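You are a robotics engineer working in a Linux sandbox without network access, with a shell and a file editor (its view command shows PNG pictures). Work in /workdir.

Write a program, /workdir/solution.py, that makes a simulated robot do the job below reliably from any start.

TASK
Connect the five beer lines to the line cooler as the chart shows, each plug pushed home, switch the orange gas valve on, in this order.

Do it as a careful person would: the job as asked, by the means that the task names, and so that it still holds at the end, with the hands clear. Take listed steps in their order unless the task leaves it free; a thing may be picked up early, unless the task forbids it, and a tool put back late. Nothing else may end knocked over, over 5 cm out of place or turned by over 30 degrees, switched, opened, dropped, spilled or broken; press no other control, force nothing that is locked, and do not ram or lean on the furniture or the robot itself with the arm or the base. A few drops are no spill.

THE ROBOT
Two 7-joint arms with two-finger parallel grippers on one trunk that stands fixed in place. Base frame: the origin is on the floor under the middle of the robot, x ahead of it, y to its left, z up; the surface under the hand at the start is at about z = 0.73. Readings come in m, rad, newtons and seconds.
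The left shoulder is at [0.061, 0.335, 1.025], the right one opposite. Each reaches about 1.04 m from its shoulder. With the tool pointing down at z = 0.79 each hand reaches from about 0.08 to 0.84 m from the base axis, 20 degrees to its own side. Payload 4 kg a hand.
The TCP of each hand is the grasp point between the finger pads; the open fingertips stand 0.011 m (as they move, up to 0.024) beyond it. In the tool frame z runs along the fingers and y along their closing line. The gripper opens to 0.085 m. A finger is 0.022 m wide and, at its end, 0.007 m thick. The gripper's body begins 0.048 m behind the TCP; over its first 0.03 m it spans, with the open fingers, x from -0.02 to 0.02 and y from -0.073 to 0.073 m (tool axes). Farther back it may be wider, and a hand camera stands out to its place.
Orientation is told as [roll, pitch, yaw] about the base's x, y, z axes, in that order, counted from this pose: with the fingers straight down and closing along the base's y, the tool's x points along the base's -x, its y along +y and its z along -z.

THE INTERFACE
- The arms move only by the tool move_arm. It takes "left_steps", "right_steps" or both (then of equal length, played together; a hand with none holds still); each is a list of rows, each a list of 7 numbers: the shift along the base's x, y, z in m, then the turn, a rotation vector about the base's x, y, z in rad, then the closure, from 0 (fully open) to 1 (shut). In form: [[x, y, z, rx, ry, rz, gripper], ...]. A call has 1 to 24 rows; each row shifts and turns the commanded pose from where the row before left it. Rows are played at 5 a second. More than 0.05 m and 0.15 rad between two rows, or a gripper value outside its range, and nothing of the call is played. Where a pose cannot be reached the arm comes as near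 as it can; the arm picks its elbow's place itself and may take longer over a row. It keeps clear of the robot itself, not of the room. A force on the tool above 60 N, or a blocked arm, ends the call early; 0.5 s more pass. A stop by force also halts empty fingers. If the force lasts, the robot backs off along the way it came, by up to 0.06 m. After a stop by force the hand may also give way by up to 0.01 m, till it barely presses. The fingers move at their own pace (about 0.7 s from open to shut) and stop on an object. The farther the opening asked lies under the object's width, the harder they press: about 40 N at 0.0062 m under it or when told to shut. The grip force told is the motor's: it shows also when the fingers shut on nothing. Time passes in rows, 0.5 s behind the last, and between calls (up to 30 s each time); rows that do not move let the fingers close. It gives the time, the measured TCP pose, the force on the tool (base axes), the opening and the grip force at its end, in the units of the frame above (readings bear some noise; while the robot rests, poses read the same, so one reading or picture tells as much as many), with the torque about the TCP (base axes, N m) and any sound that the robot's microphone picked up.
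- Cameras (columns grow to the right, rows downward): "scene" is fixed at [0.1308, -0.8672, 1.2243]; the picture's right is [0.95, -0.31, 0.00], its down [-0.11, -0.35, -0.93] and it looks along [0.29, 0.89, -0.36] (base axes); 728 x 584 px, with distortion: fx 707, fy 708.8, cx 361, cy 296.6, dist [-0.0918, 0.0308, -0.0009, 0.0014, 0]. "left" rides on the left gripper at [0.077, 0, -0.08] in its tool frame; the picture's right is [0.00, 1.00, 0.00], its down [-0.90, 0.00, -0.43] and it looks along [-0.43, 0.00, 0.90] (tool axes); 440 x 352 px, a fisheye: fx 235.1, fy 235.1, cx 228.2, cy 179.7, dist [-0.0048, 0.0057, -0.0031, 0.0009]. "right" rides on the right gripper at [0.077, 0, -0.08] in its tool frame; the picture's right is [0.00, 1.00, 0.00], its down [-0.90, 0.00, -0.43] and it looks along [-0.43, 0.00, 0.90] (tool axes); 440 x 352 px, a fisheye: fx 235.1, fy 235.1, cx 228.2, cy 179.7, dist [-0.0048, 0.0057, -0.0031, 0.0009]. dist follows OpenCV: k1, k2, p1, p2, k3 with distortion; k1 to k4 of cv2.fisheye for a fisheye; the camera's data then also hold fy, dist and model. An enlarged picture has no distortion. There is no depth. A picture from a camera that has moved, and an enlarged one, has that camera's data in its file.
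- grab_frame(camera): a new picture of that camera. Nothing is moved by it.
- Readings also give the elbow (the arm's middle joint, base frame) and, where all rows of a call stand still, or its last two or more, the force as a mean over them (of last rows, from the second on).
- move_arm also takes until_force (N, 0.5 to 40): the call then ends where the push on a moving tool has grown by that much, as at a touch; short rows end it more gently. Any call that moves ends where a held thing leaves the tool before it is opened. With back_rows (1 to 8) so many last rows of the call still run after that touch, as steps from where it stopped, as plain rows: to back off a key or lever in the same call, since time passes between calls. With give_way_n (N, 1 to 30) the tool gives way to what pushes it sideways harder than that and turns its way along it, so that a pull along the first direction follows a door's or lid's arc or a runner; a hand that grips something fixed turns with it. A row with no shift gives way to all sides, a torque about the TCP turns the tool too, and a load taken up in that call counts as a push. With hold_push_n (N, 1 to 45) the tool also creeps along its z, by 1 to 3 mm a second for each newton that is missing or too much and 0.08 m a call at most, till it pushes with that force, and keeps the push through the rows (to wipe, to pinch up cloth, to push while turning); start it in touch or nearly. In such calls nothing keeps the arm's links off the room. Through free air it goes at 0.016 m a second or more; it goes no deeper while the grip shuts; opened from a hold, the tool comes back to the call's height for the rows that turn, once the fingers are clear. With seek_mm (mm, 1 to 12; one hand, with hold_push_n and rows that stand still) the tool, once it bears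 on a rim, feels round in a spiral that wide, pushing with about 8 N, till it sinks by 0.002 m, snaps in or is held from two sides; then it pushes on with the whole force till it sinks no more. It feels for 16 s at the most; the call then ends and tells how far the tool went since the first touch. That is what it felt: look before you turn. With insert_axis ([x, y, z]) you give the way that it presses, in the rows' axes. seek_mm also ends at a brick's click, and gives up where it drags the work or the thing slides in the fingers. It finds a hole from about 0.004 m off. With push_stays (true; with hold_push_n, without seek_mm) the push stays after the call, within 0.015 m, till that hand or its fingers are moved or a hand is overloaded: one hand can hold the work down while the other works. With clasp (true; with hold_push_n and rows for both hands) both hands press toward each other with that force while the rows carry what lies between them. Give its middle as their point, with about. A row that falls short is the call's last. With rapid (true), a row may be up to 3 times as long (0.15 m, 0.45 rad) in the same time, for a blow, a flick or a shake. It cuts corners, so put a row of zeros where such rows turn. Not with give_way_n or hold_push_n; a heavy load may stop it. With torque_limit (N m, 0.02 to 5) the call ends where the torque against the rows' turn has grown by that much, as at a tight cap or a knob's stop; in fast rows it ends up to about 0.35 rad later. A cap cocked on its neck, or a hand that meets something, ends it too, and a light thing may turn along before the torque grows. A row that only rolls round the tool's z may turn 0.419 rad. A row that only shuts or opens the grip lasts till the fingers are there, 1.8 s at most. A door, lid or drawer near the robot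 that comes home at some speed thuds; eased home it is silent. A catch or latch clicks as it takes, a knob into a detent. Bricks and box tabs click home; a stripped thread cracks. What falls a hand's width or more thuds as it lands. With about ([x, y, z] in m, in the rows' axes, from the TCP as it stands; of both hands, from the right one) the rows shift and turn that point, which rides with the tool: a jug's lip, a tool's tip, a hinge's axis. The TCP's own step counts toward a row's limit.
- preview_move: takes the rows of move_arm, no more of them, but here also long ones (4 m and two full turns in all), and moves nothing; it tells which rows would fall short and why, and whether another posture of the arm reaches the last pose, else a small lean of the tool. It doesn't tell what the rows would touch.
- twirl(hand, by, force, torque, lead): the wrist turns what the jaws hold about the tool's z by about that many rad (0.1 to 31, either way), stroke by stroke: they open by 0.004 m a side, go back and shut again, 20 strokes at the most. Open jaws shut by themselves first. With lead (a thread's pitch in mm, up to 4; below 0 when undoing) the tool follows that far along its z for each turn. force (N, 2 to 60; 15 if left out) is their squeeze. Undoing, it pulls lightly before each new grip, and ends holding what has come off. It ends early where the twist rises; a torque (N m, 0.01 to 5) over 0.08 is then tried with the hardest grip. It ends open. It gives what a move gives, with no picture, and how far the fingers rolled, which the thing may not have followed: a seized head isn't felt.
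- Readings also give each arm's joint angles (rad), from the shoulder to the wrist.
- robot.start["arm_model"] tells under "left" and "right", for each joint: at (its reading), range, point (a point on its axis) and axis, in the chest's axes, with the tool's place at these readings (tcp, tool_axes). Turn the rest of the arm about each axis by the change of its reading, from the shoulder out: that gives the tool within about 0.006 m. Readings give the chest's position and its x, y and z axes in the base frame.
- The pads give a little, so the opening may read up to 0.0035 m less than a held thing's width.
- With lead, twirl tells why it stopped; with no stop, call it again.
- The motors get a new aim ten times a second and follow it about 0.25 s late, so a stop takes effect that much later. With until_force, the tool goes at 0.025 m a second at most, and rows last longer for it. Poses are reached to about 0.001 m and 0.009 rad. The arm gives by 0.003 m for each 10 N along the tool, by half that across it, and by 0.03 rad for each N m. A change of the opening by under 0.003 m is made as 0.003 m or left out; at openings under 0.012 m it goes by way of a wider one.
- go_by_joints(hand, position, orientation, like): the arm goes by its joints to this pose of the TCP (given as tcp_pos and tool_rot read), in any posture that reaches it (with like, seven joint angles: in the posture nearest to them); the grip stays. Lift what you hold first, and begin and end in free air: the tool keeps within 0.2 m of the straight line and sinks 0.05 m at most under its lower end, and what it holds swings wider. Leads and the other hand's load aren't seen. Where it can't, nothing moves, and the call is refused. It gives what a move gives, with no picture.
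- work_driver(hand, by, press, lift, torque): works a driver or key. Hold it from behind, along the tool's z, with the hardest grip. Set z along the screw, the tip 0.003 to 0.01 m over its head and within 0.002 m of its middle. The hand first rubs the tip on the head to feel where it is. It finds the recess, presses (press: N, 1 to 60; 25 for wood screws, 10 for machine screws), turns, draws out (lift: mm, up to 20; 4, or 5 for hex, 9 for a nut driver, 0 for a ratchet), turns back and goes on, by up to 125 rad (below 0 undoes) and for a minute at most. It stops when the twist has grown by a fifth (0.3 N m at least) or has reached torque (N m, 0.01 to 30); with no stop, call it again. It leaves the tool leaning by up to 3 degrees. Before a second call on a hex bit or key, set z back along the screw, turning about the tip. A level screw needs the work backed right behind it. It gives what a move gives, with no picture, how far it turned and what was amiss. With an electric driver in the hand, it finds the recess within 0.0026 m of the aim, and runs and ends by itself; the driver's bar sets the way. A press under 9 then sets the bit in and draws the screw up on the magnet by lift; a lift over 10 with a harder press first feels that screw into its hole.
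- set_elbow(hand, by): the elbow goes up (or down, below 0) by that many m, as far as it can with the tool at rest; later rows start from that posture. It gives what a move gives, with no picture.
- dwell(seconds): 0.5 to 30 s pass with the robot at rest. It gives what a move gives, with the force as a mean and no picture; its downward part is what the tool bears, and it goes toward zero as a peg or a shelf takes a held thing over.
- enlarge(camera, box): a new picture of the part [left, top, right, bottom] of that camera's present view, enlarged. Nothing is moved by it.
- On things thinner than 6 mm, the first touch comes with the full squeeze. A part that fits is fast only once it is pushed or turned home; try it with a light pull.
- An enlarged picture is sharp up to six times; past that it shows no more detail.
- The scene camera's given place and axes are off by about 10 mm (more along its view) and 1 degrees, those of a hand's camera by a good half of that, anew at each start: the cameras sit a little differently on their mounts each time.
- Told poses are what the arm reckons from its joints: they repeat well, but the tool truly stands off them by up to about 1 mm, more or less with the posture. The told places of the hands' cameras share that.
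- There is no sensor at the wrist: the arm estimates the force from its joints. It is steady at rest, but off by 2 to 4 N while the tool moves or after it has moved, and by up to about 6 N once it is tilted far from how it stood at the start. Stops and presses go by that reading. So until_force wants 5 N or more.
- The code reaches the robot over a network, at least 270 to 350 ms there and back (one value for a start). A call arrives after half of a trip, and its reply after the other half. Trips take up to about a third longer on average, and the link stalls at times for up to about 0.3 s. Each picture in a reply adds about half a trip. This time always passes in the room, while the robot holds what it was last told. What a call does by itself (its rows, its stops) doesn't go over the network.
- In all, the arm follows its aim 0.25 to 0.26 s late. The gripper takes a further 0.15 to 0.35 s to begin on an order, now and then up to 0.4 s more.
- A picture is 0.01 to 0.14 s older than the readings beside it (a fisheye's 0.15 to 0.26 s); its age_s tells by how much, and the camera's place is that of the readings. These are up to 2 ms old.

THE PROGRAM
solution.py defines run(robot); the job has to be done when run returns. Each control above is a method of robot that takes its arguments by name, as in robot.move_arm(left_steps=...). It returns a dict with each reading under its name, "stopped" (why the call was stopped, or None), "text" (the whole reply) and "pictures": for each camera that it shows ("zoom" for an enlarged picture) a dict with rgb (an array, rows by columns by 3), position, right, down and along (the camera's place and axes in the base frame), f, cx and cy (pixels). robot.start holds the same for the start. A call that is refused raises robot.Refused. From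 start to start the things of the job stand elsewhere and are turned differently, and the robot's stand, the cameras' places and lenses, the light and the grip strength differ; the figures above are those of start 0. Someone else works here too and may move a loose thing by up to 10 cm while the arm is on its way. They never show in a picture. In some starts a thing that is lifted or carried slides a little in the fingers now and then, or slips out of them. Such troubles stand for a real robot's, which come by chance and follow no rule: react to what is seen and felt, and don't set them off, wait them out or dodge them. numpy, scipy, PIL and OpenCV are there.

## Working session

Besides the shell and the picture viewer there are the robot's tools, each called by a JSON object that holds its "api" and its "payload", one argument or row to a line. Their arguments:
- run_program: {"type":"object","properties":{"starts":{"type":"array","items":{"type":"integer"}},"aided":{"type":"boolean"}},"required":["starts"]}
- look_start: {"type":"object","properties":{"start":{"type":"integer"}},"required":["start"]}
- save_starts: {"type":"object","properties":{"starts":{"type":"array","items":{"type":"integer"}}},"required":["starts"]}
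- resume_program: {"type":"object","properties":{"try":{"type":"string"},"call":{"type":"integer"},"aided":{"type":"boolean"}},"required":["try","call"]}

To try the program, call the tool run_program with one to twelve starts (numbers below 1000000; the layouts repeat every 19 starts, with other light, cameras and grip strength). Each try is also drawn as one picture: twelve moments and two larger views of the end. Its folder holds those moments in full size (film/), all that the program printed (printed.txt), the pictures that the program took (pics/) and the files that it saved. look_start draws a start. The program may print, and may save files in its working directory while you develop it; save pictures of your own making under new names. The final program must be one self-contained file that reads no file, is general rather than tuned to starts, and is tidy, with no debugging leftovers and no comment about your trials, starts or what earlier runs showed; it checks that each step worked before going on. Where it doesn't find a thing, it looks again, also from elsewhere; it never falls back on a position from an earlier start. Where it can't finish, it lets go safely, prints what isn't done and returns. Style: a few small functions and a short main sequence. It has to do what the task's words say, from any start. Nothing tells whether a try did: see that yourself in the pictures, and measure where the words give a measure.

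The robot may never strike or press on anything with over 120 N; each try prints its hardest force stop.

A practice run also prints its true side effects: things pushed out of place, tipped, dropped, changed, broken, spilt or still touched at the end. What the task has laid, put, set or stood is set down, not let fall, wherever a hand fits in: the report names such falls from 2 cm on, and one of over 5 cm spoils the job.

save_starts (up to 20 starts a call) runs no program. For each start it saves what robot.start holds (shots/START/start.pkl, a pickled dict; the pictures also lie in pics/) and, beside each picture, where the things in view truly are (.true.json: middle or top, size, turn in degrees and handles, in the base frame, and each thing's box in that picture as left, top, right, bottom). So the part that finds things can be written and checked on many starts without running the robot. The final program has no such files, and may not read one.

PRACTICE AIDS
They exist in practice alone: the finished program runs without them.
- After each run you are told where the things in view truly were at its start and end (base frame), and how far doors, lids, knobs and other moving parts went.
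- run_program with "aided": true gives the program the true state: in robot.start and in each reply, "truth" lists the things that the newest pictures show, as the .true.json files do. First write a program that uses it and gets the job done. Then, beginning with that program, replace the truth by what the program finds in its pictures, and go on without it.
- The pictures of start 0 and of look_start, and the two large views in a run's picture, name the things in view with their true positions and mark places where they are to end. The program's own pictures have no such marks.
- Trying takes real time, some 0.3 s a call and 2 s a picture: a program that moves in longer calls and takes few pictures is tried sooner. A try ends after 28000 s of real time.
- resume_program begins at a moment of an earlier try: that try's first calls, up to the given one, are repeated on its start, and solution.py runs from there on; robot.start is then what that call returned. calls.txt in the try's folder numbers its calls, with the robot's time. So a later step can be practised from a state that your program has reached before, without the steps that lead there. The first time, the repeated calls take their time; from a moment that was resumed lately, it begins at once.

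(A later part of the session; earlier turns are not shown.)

View /workdir/v/b.png

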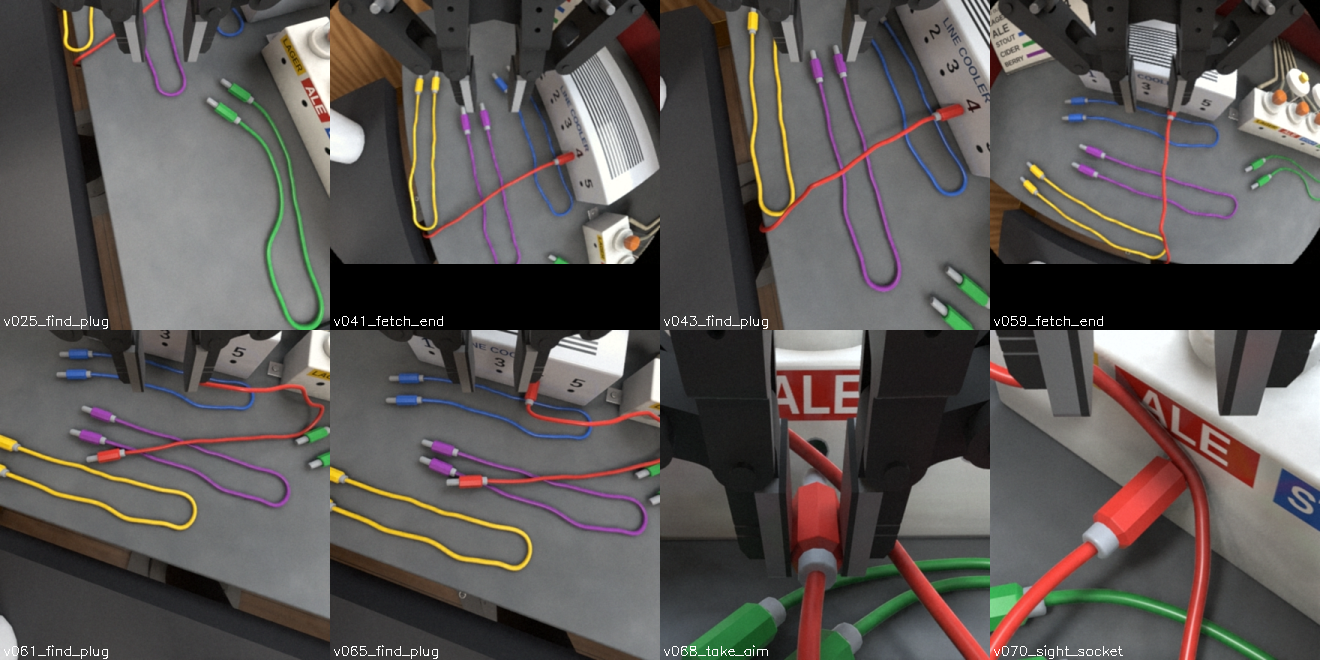

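View /workdir/v/a.png

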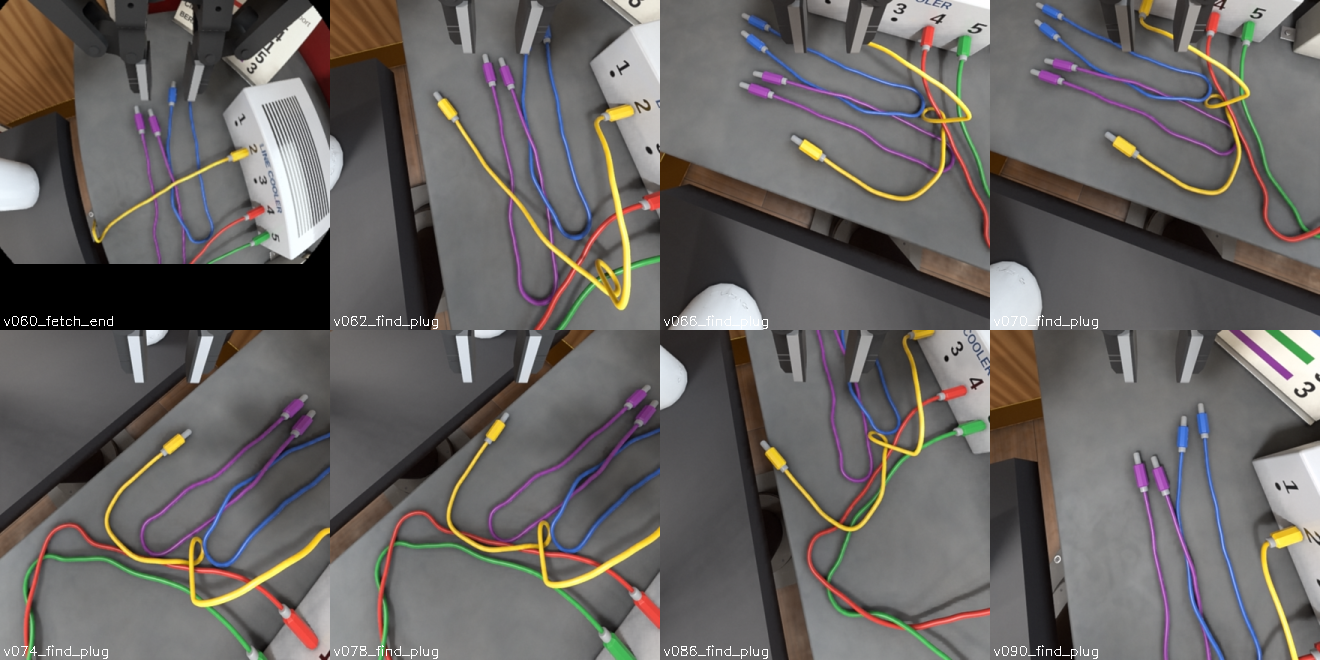

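```bash
cd /workdir/src; wc -l *.py; cat build.sh; cat a_base.py
```

```text
  382 a_base.py
  298 b_cell.py
  158 c_plugs.py
  614 d_moves.py
   79 dev.py
  103 e_valve.py
   16 m_main.py
   25 m_resume.py
   14 m_survey.py
   29 m_test.py
 1718 total
cd /workdir/src; cat a_base.py b_cell.py c_plugs.py d_moves.py $(ls e_valve.py 2>/dev/null) ${1:-m_main.py} dev.py > ../solution.py; python3 -c "import ast;ast.parse(open('/workdir/solution.py').read())"
"""Connects the five beer lines as the chart shows, then switches the gas on.

The hand cameras find the sockets (which also calibrates them), read the chart
and find each plug; a plug is measured again in the hand before it is pushed home.
Lengths are in m, angles in rad, forces in N, places in the base frame.
"""
import functools
import itertools
from collections import namedtuple

import cv2
import numpy as np
from scipy import ndimage, optimize
from scipy.spatial.transform import Rotation

UP = np.array([0.0, 0.0, 1.0])
HUES = {"yellow": 49, "red": 3, "blue": 221, "green": 129, "purple": 293}
COLOURS = list(HUES)

# The things of the job. A plug is measured from the middle of its coloured body.
COUNTER_Z, COUNTER_DEPTH, SOCKET_HEIGHT, HOLE_RADIUS = 0.73, 0.275, 0.040, 0.0042
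COOLER_PITCH, RAIL_PITCH = 0.05, 0.06
PLUG_RADIUS, PLUG_FRONT, PLUG_TIP, PLUG_COLLAR = 0.0075, 0.015, 0.031, -0.021
LINE_RADIUS = 0.0025
BAR_LENGTH, BAR_PITCH = 0.117, 0.032
HANDLE_TOP, HANDLE_LENGTH, HANDLE_WIDTH, HANDLE_HEEL = 0.060, 0.068, 0.014, 0.011

# The robot, in tool axes.
FINGERS_DOWN = np.diag([-1.0, 1.0, -1.0])
CAMERA_AT = np.array([0.077, 0.0, -0.08])
CAMERA_LOOKS = np.array([-0.431, 0.0, 0.902])
FINGERTIP, WRIST, FULL_GAP = 0.0237, 0.31, 0.085
LEAST_YAW = -2.0
NEAREST_WRIST, FARTHEST_WRIST = 0.25, 0.71
ELBOW_OUT = (-0.45, 0.65, -1.35, 1.95, 0.75, 1.15, 1.9)
TRAVEL_Z = 0.96

# Handling: the place of the pads along a plug, openings around it, and where it is carried and staged.
GRIP_AT, WIDE_GAP, NARROW_GAP = -0.003, 0.024, 0.019
CARRY_HEIGHT, LANE, STAGE, HOME_WITHIN = 0.055, 0.085, 0.041, 0.0018

Pose = namedtuple("Pose", "at axes")
Plug = namedtuple("Plug", "at axis")
Box = namedtuple("Box", "at axes half")


class CannotFinish(Exception):
    """The job has to be left undone."""


# ---------------------------------------------------------------- geometry

def unit(v):
    return v / np.linalg.norm(v, axis=-1, keepdims=True)


def heading(yaw, rise=0.0):
    return np.array([np.cos(yaw) * np.cos(rise), np.sin(yaw) * np.cos(rise), np.sin(rise)])


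def yaw_of(v):
    return np.arctan2(v[1], v[0])


def level_axes(yaw):
    """Columns: ahead, left and up."""
    return np.column_stack([heading(yaw), heading(yaw + np.pi / 2), UP])


def attitude(yaw, roll=0.0, lean=0.0, flipped=False):
    """Tool axes for fingers that lean ahead toward yaw and are rolled about that heading.

    The camera is behind the fingers, or ahead of them when flipped.
    """
    axes = Rotation.from_euler("ZXY", [yaw, roll, -lean]).as_matrix() @ FINGERS_DOWN
    return axes * (-1, -1, 1) if flipped else axes


def angles_of(axes):
    """The inverse of attitude, with the yaw within the wrist's range."""
    yaw, roll, pitch = Rotation.from_matrix(axes @ FINGERS_DOWN).as_euler("ZXY")
    return np.array([(yaw - LEAST_YAW) % (2 * np.pi) + LEAST_YAW, roll, -pitch])


def shifted(pose, by):
    return Pose(pose.at + by, pose.axes)


def at_height(pose, z):
    return shifted(pose, (z - pose.at[2]) * UP)


def between(start, end, step=0.04, turn=0.12):
    """Poses in even steps after start, up to end."""
    first, last = angles_of(start.axes), angles_of(end.axes)
    count = int(max(np.linalg.norm(end.at - start.at) / step, np.linalg.norm(last - first) / turn)) + 1
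    return [Pose(start.at + k * (end.at - start.at), attitude(*(first + k * (last - first))))
            for k in np.arange(1, count + 1) / count]


def grid(middle, across, down, width, height, pixel):
    """The points of a flat picture of that size."""
    u = np.arange(-round(width / pixel / 2), round(width / pixel / 2) + 1) * pixel
    v = np.arange(-round(height / pixel / 2), round(height / pixel / 2) + 1) * pixel
    return middle + u[None, :, None] * across + v[:, None, None] * down


def clearance(points, boxes):
    """Each point's distance to the nearest box; below zero inside one."""
    least = np.full(points.shape[:-1], 1.0)
    for box in boxes:
        out = np.abs((points - box.at) @ box.axes) - box.half
        least = np.minimum(least, np.linalg.norm(np.maximum(out, 0), axis=-1) + np.minimum(out.max(-1), 0))
    return least


def hand_outline(gap):
    """Points on the edges of the gripper and its cameras, in tool axes."""
    half = gap / 2
    finger = [(0.011, half + 0.007, FINGERTIP), (0.011, half + 0.012, 0.012), (0.011, half + 0.0135, -0.008),
              (0.0135, half + 0.031, -0.019), (0.0135, 0.067, -0.064), (0.0135, 0.067, -0.075)]
    knuckle = [(0.0195, half + 0.016, -0.011), (0.0195, 0.02, -0.08), (0.03, 0.03, -0.098),
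               (0.034, 0.034, -0.3)]
    lamp = [(-0.06, 0.02, -0.083), (-0.06, 0.02, -0.12)]
    camera = [(0.06, 0.02, -0.068), (0.098, 0.02, -0.078), (0.098, 0.02, -0.11), (0.085, 0.046, -0.135)]
    points = []
    for edge, sides in ((finger, (1, -1)), (knuckle, (1, -1)), (lamp, (1,)), (camera, (1,))):
        line = np.vstack([np.linspace(a, b, int(np.linalg.norm(np.subtract(a, b)) / 0.012) + 2)
                          for a, b in zip(edge, edge[1:])])
        points += [line * (x, y, 1) for x in sides for y in (1, -1)]
    return np.vstack(points)


# ---------------------------------------------------------------- pictures

class View:
    """A picture of a hand camera; mount is that camera's shift and turn off its told place.

    In a close-up, where gloss and shadow make a plug pale, fainter colours count.
    """

    def __init__(self, picture, tool_axes, mount, close_up=False):
        self.picture, self.tool_axes, self.faintest = picture, tool_axes, 0.07 if close_up else 0.14
        self.rgb = white_balanced(picture["rgb"])
        self.focal = np.array([picture["f"], picture.get("fy", picture["f"])])
        self.middle = np.array([picture["cx"], picture["cy"]])
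        self.remount(mount)

    def remount(self, mount):
        turn = Rotation.from_rotvec(self.tool_axes @ mount[3:]).as_matrix()
        self.origin = self.picture["position"] + self.tool_axes @ mount[:3]
        self.axes = turn @ np.column_stack([self.picture[k] for k in ("right", "down", "along")])

    def radius(self, angle):
        """How far out in the picture a ray at that angle to the lens's axis lies."""
        if self.picture.get("model") != "fisheye":
            return np.tan(np.minimum(angle, 1.5))
        return angle * np.polyval([*self.picture["dist"][::-1], 1], np.minimum(angle, 1.5) ** 2)

    def project(self, points):
        seen = (points - self.origin) @ self.axes
        out = np.hypot(seen[..., 0], seen[..., 1]) + 1e-12
        return seen[..., :2] * (self.radius(np.arctan2(out, seen[..., 2])) / out)[..., None] * self.focal + self.middle

    def rays(self, pixels):
        flat = (np.asarray(pixels) - self.middle) / self.focal
        out = np.linalg.norm(flat, axis=-1, keepdims=True) + 1e-12
        table = np.linspace(0, 1.45, 2000)
        angle = np.interp(out, self.radius(table), table)
        return np.concatenate([flat / out * np.sin(angle), np.cos(angle)], -1) @ self.axes.T

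    def on_plane(self, pixels, point, normal):
        rays = self.rays(pixels)
        return self.origin + rays * (((point - self.origin) @ normal) / (rays @ normal))[..., None]

    def warp(self, image, points):
        """What image, laid over this picture, shows at a grid of points."""
        pixels = self.project(points).astype(np.float32)
        return cv2.remap(image, pixels[..., 0], pixels[..., 1], cv2.INTER_LINEAR)

    def plan(self, image, height):
        """The image as a map of the level plane at that height, and the map's points."""
        points = grid(np.r_[self.origin[:2], height], *np.eye(3)[:2], 0.72, 0.72, 0.001)
        return self.warp(image, points), points

    def grey(self):
        return self.rgb.mean(-1)

    def tint(self, hue, spread):
        """For each pixel, from 0 to 1, how surely it has that hue.

        A blurred edge is cut at about half, and a streak of glare between coloured parts counts as coloured.
        """
        red, green, blue = np.moveaxis(cv2.GaussianBlur(self.rgb, (0, 0), 0.5), -1, 0)
        a, b = red - (green + blue) / 2, (green - blue) * 0.866
        off = np.abs((np.degrees(np.arctan2(b, a)) - hue + 180) % 360 - 180)
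        chroma = np.hypot(a, b) * np.clip((spread + 4 - off) / 8, 0, 1)
        brightness = np.maximum(np.maximum(red, green), blue)
        strength = chroma / (brightness + 15)
        share = chroma / (cv2.dilate(chroma, np.ones((7, 7))) + 1)
        sure = np.clip(np.minimum(0.875 * (strength / self.faintest - 1), (share - 0.25) / 0.35), 0, 1).astype(np.float32)
        enclosed = cv2.morphologyEx(sure, cv2.MORPH_CLOSE, np.ones((int(0.05 * self.focal[0]) | 1,) * 2))
        return np.maximum(sure, enclosed * (brightness > 215) * np.clip(chroma / 12 - 1, 0, 1)).astype(np.float32)

    def tints(self):
        return {name: self.tint(hue, 16 if name in ("yellow", "red") else 26) for name, hue in HUES.items()}

    def others(self, colour):
        """For each pixel, how surely it shows a line of another colour."""
        return np.max([tint for name, tint in self.tints.items() if name != colour], 0)


def white_balanced(rgb):
    """The picture without the colour cast that its greyish parts show."""
    pixels = rgb.reshape(-1, 3)[::7].astype(np.float32)
    most, least = pixels.max(1), pixels.min(1)
    greyish = pixels[(least > 0.65 * most) & (least > 25) & (most < 250)]
    cast = np.median(greyish / greyish.mean(1, keepdims=True), 0) if len(greyish) > 100 else np.ones(3)
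    return (rgb / cast).astype(np.float32)


def blobs(mask, least):
    """The pixels (column, row) of each patch of the mask with at least that area."""
    labels, _ = ndimage.label(mask)
    found = []
    for number, (rows, columns) in enumerate(ndimage.find_objects(labels), 1):
        pixels = np.argwhere(labels[rows, columns] == number)[:, ::-1] + (columns.start, rows.start)
        if len(pixels) >= least:
            found.append(pixels)
    return found


def bar_of(points):
    """The two ends and the width of the bar that flat points fill."""
    middle = points.mean(0)
    spread, directions = np.linalg.eigh(np.cov(points.T))
    width, length = np.sqrt(12 * np.maximum(spread, 0))
    return middle + np.outer([-0.5, 0.5], directions[:, 1] * length), width


def matches(plan, unseen, points, stencil, least):
    """Yields the place, yaw and score of each spot of a plan (1 px a mm) that fits the stencil, best first.

    The stencil lists strips: from and to along the thing, the distances to either side (mm), and a weight.
    What is unseen near the thing counts mostly for it and never against it.
    """
    places, weights = [], []
    for first, last, asides, weight in stencil:
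        strip = list(itertools.product(range(first, last + 1, 2), {*asides, *(-v for v in asides)}))
        places += strip
        weights += [weight / len(strip)] * len(strip)
    filled = np.minimum(plan + 0.8 * np.minimum(unseen, cv2.dilate(plan, np.ones((11, 11)))), 1)
    layers, layer = np.stack([plan, filled]), np.greater(weights, 0).astype(int)
    thick = (cv2.blur(filled, (9, 9)) > 0.7) & (cv2.blur(plan, (41, 41)) < 0.75)
    seeds = np.argwhere(thick[50:-50, 50:-50]) + 50
    yaws = np.linspace(-np.pi, np.pi, 120, endpoint=False)
    offsets = [np.round(places @ level_axes(yaw)[1::-1, :2].T).astype(int) for yaw in yaws]
    scores = np.array([layers[layer, seeds[:, :1] + at[:, 0], seeds[:, 1:] + at[:, 1]] @ weights for at in offsets])
    while scores.size and scores.max() > least:
        turn, seed = np.unravel_index(scores.argmax(), scores.shape)
        at = points[tuple(seeds[seed])]
        yield at, yaws[turn], scores.max()
        scores[:, (np.abs((points[tuple(seeds.T)] - at) @ level_axes(yaws[turn])) < (0.025, 0.0095, 1)).all(1)] = 0


# ---------------------------------------------------------------- the hands

class Hand:
    """One arm with its gripper and camera."""

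    def __init__(self, robot, name):
        self.robot, self.name, self.reply = robot, name, robot.start
        self.shoulder = np.add(robot.start["chest position"], robot.start["arm_model"][name]["point"][1])
        self.aim, self.opening, self.mount = self.pose, FULL_GAP, np.zeros(6)

    @property
    def pose(self):
        turn = Rotation.from_euler("xyz", self.reply[self.name + "_tool_rot"]).as_matrix()
        return Pose(np.array(self.reply[self.name + "_tcp_pos"]), turn @ FINGERS_DOWN)

    @property
    def force(self):
        return np.array(self.reply[self.name + "_wrist_force"])

    @property
    def gap(self):
        return self.reply[self.name + "_finger_gap"]

    @property
    def contorted(self):
        """Whether the arm has left the posture with the elbow up and out, from which it reaches everything."""
        joints, elbow = self.reply[self.name + "_joint angles"], self.reply[self.name + "_elbow"] - self.shoulder
        to_wrist = self.pose.at - WRIST * self.pose.axes[:, 2] - self.shoulder
        upright = unit(np.cross(elbow, to_wrist)) @ unit(np.cross(UP, to_wrist)) > np.cos(1.0)
        return not upright or joints[1] < 0.1 or joints[2] > -0.3 or joints[5] < 0.3 or np.abs(joints).max() > 3.0

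    def eased(self, pose):
        """The pose, tilted as little as brings the wrist within the arm's range."""
        way = self.shoulder - pose.at
        span, back = np.linalg.norm(way), -pose.axes[:, 2]
        limits = (span ** 2 + WRIST ** 2 - np.square([NEAREST_WRIST, FARTHEST_WRIST])) / (2 * span * WRIST)
        angle = np.arccos(back @ way / span)
        tilt = np.clip(angle, *np.arccos(np.clip(limits, -1, 1))) - angle
        return Pose(pose.at, Rotation.from_rotvec(unit(np.cross(way, back)) * tilt).as_matrix() @ pose.axes)

    def reaches(self, *poses):
        return all(NEAREST_WRIST <= np.linalg.norm(pose.at - WRIST * pose.axes[:, 2] - self.shoulder) <= FARTHEST_WRIST
                   for pose in poses)

    def turns_to(self, pose):
        """Whether the last joint has the range for that yaw; it has more to the right where the arm points there."""
        return np.clip(yaw_of(pose.at - self.shoulder) - 0.75, -1.45, -0.8) < angles_of(pose.axes)[0] < 3.8

    def play(self, poses, **options):
        """Steps the aim through the poses. False if the robot stopped on the way."""
        rows = []
        for pose in poses:
            step = np.r_[pose.at - self.aim.at, Rotation.from_matrix(pose.axes @ self.aim.axes.T).as_rotvec()]
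            count = int(max(np.linalg.norm(step[:3]) / 0.048, np.linalg.norm(step[3:]) / 0.145)) + 1
            rows += [[float(v) for v in (*step / count, 1 - self.opening / FULL_GAP)]] * count
            self.aim = pose
        for first in range(0, len(rows), 24):
            self.reply = self.robot.move_arm(**{self.name + "_steps": rows[first:first + 24]}, **options)
            if self.reply["stopped"] or "out of reach" in self.reply["text"]:
                self.aim = self.pose
                return False
        return True

    def move(self, *goals, guard=None, step=0.04, settle=False):
        """Goes by way of the goals; with guard, until the force has grown by that much. True on arrival.

        With settle it comes to rest in free air, and later steps count from where it then truly is.
        """
        poses = []
        for start, end in zip((self.aim,) + goals, goals):
            poses += [self.eased(pose) for pose in between(start, end, step)]
        done = self.play(poses + poses[-1:] * (2 * settle), **({"until_force": guard} if guard else {}))
        if settle:
            self.aim = self.pose
        return done and np.linalg.norm(self.pose.at - goals[-1].at) < 0.006

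    def rearrange(self, pose):
        """Goes to a pose in free air and takes up a posture with the elbow up and out."""
        turn = Rotation.from_matrix(pose.axes @ FINGERS_DOWN).as_euler("xyz")
        try:
            self.reply = self.robot.go_by_joints(hand=self.name, position=pose.at.tolist(), orientation=turn.tolist(),
                                                 like=list(ELBOW_OUT))
            self.aim = self.pose
        except self.robot.Refused:
            self.move(pose)

    def grip(self, opening):
        self.opening = opening
        self.play([self.aim] * 3)

    def look(self, target=None, size=0.0):
        """A picture; with a target, one enlarged to about that size around it."""
        if target is None:
            picture = self.robot.grab_frame(camera=self.name)["pictures"][self.name]
            return View(picture, self.pose.axes, self.mount)
        pose, lens = self.pose, self.robot.start["pictures"][self.name]
        seen = (target - pose.at) @ pose.axes - CAMERA_AT - self.mount[:3]
        seen = seen @ np.column_stack([(0, 1, 0), np.cross(CAMERA_LOOKS, (0, 1, 0)), CAMERA_LOOKS])
        out = np.hypot(*seen[:2]) + 1e-9
        pixel = seen[:2] / out * np.arctan2(out, seen[2]) * lens["f"] + (lens["cx"], lens["cy"])
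        frame = np.array(lens["rgb"].shape[1::-1])
        half = min(np.arctan2(size / 2, np.linalg.norm(seen)) * lens["f"], frame[1] / 2)
        pixel = np.clip(pixel, half, frame - half)
        box = [int(v) for v in (*(pixel - half), *(pixel + half))]
        picture = self.robot.enlarge(camera=self.name, box=box)["pictures"]["zoom"]
        return View(picture, pose.axes, self.mount, close_up=size < 0.1)


def facing(target, axes, distance):
    """The pose with those axes in which the hand camera looks at the target from that distance."""
    return Pose(target - axes @ (CAMERA_AT + distance * CAMERA_LOOKS), axes)


def overhead(target, axes, height):
    """The pose with those axes in which the hand camera is that high over the target."""
    return Pose(target + height * UP - axes @ CAMERA_AT, axes)
```

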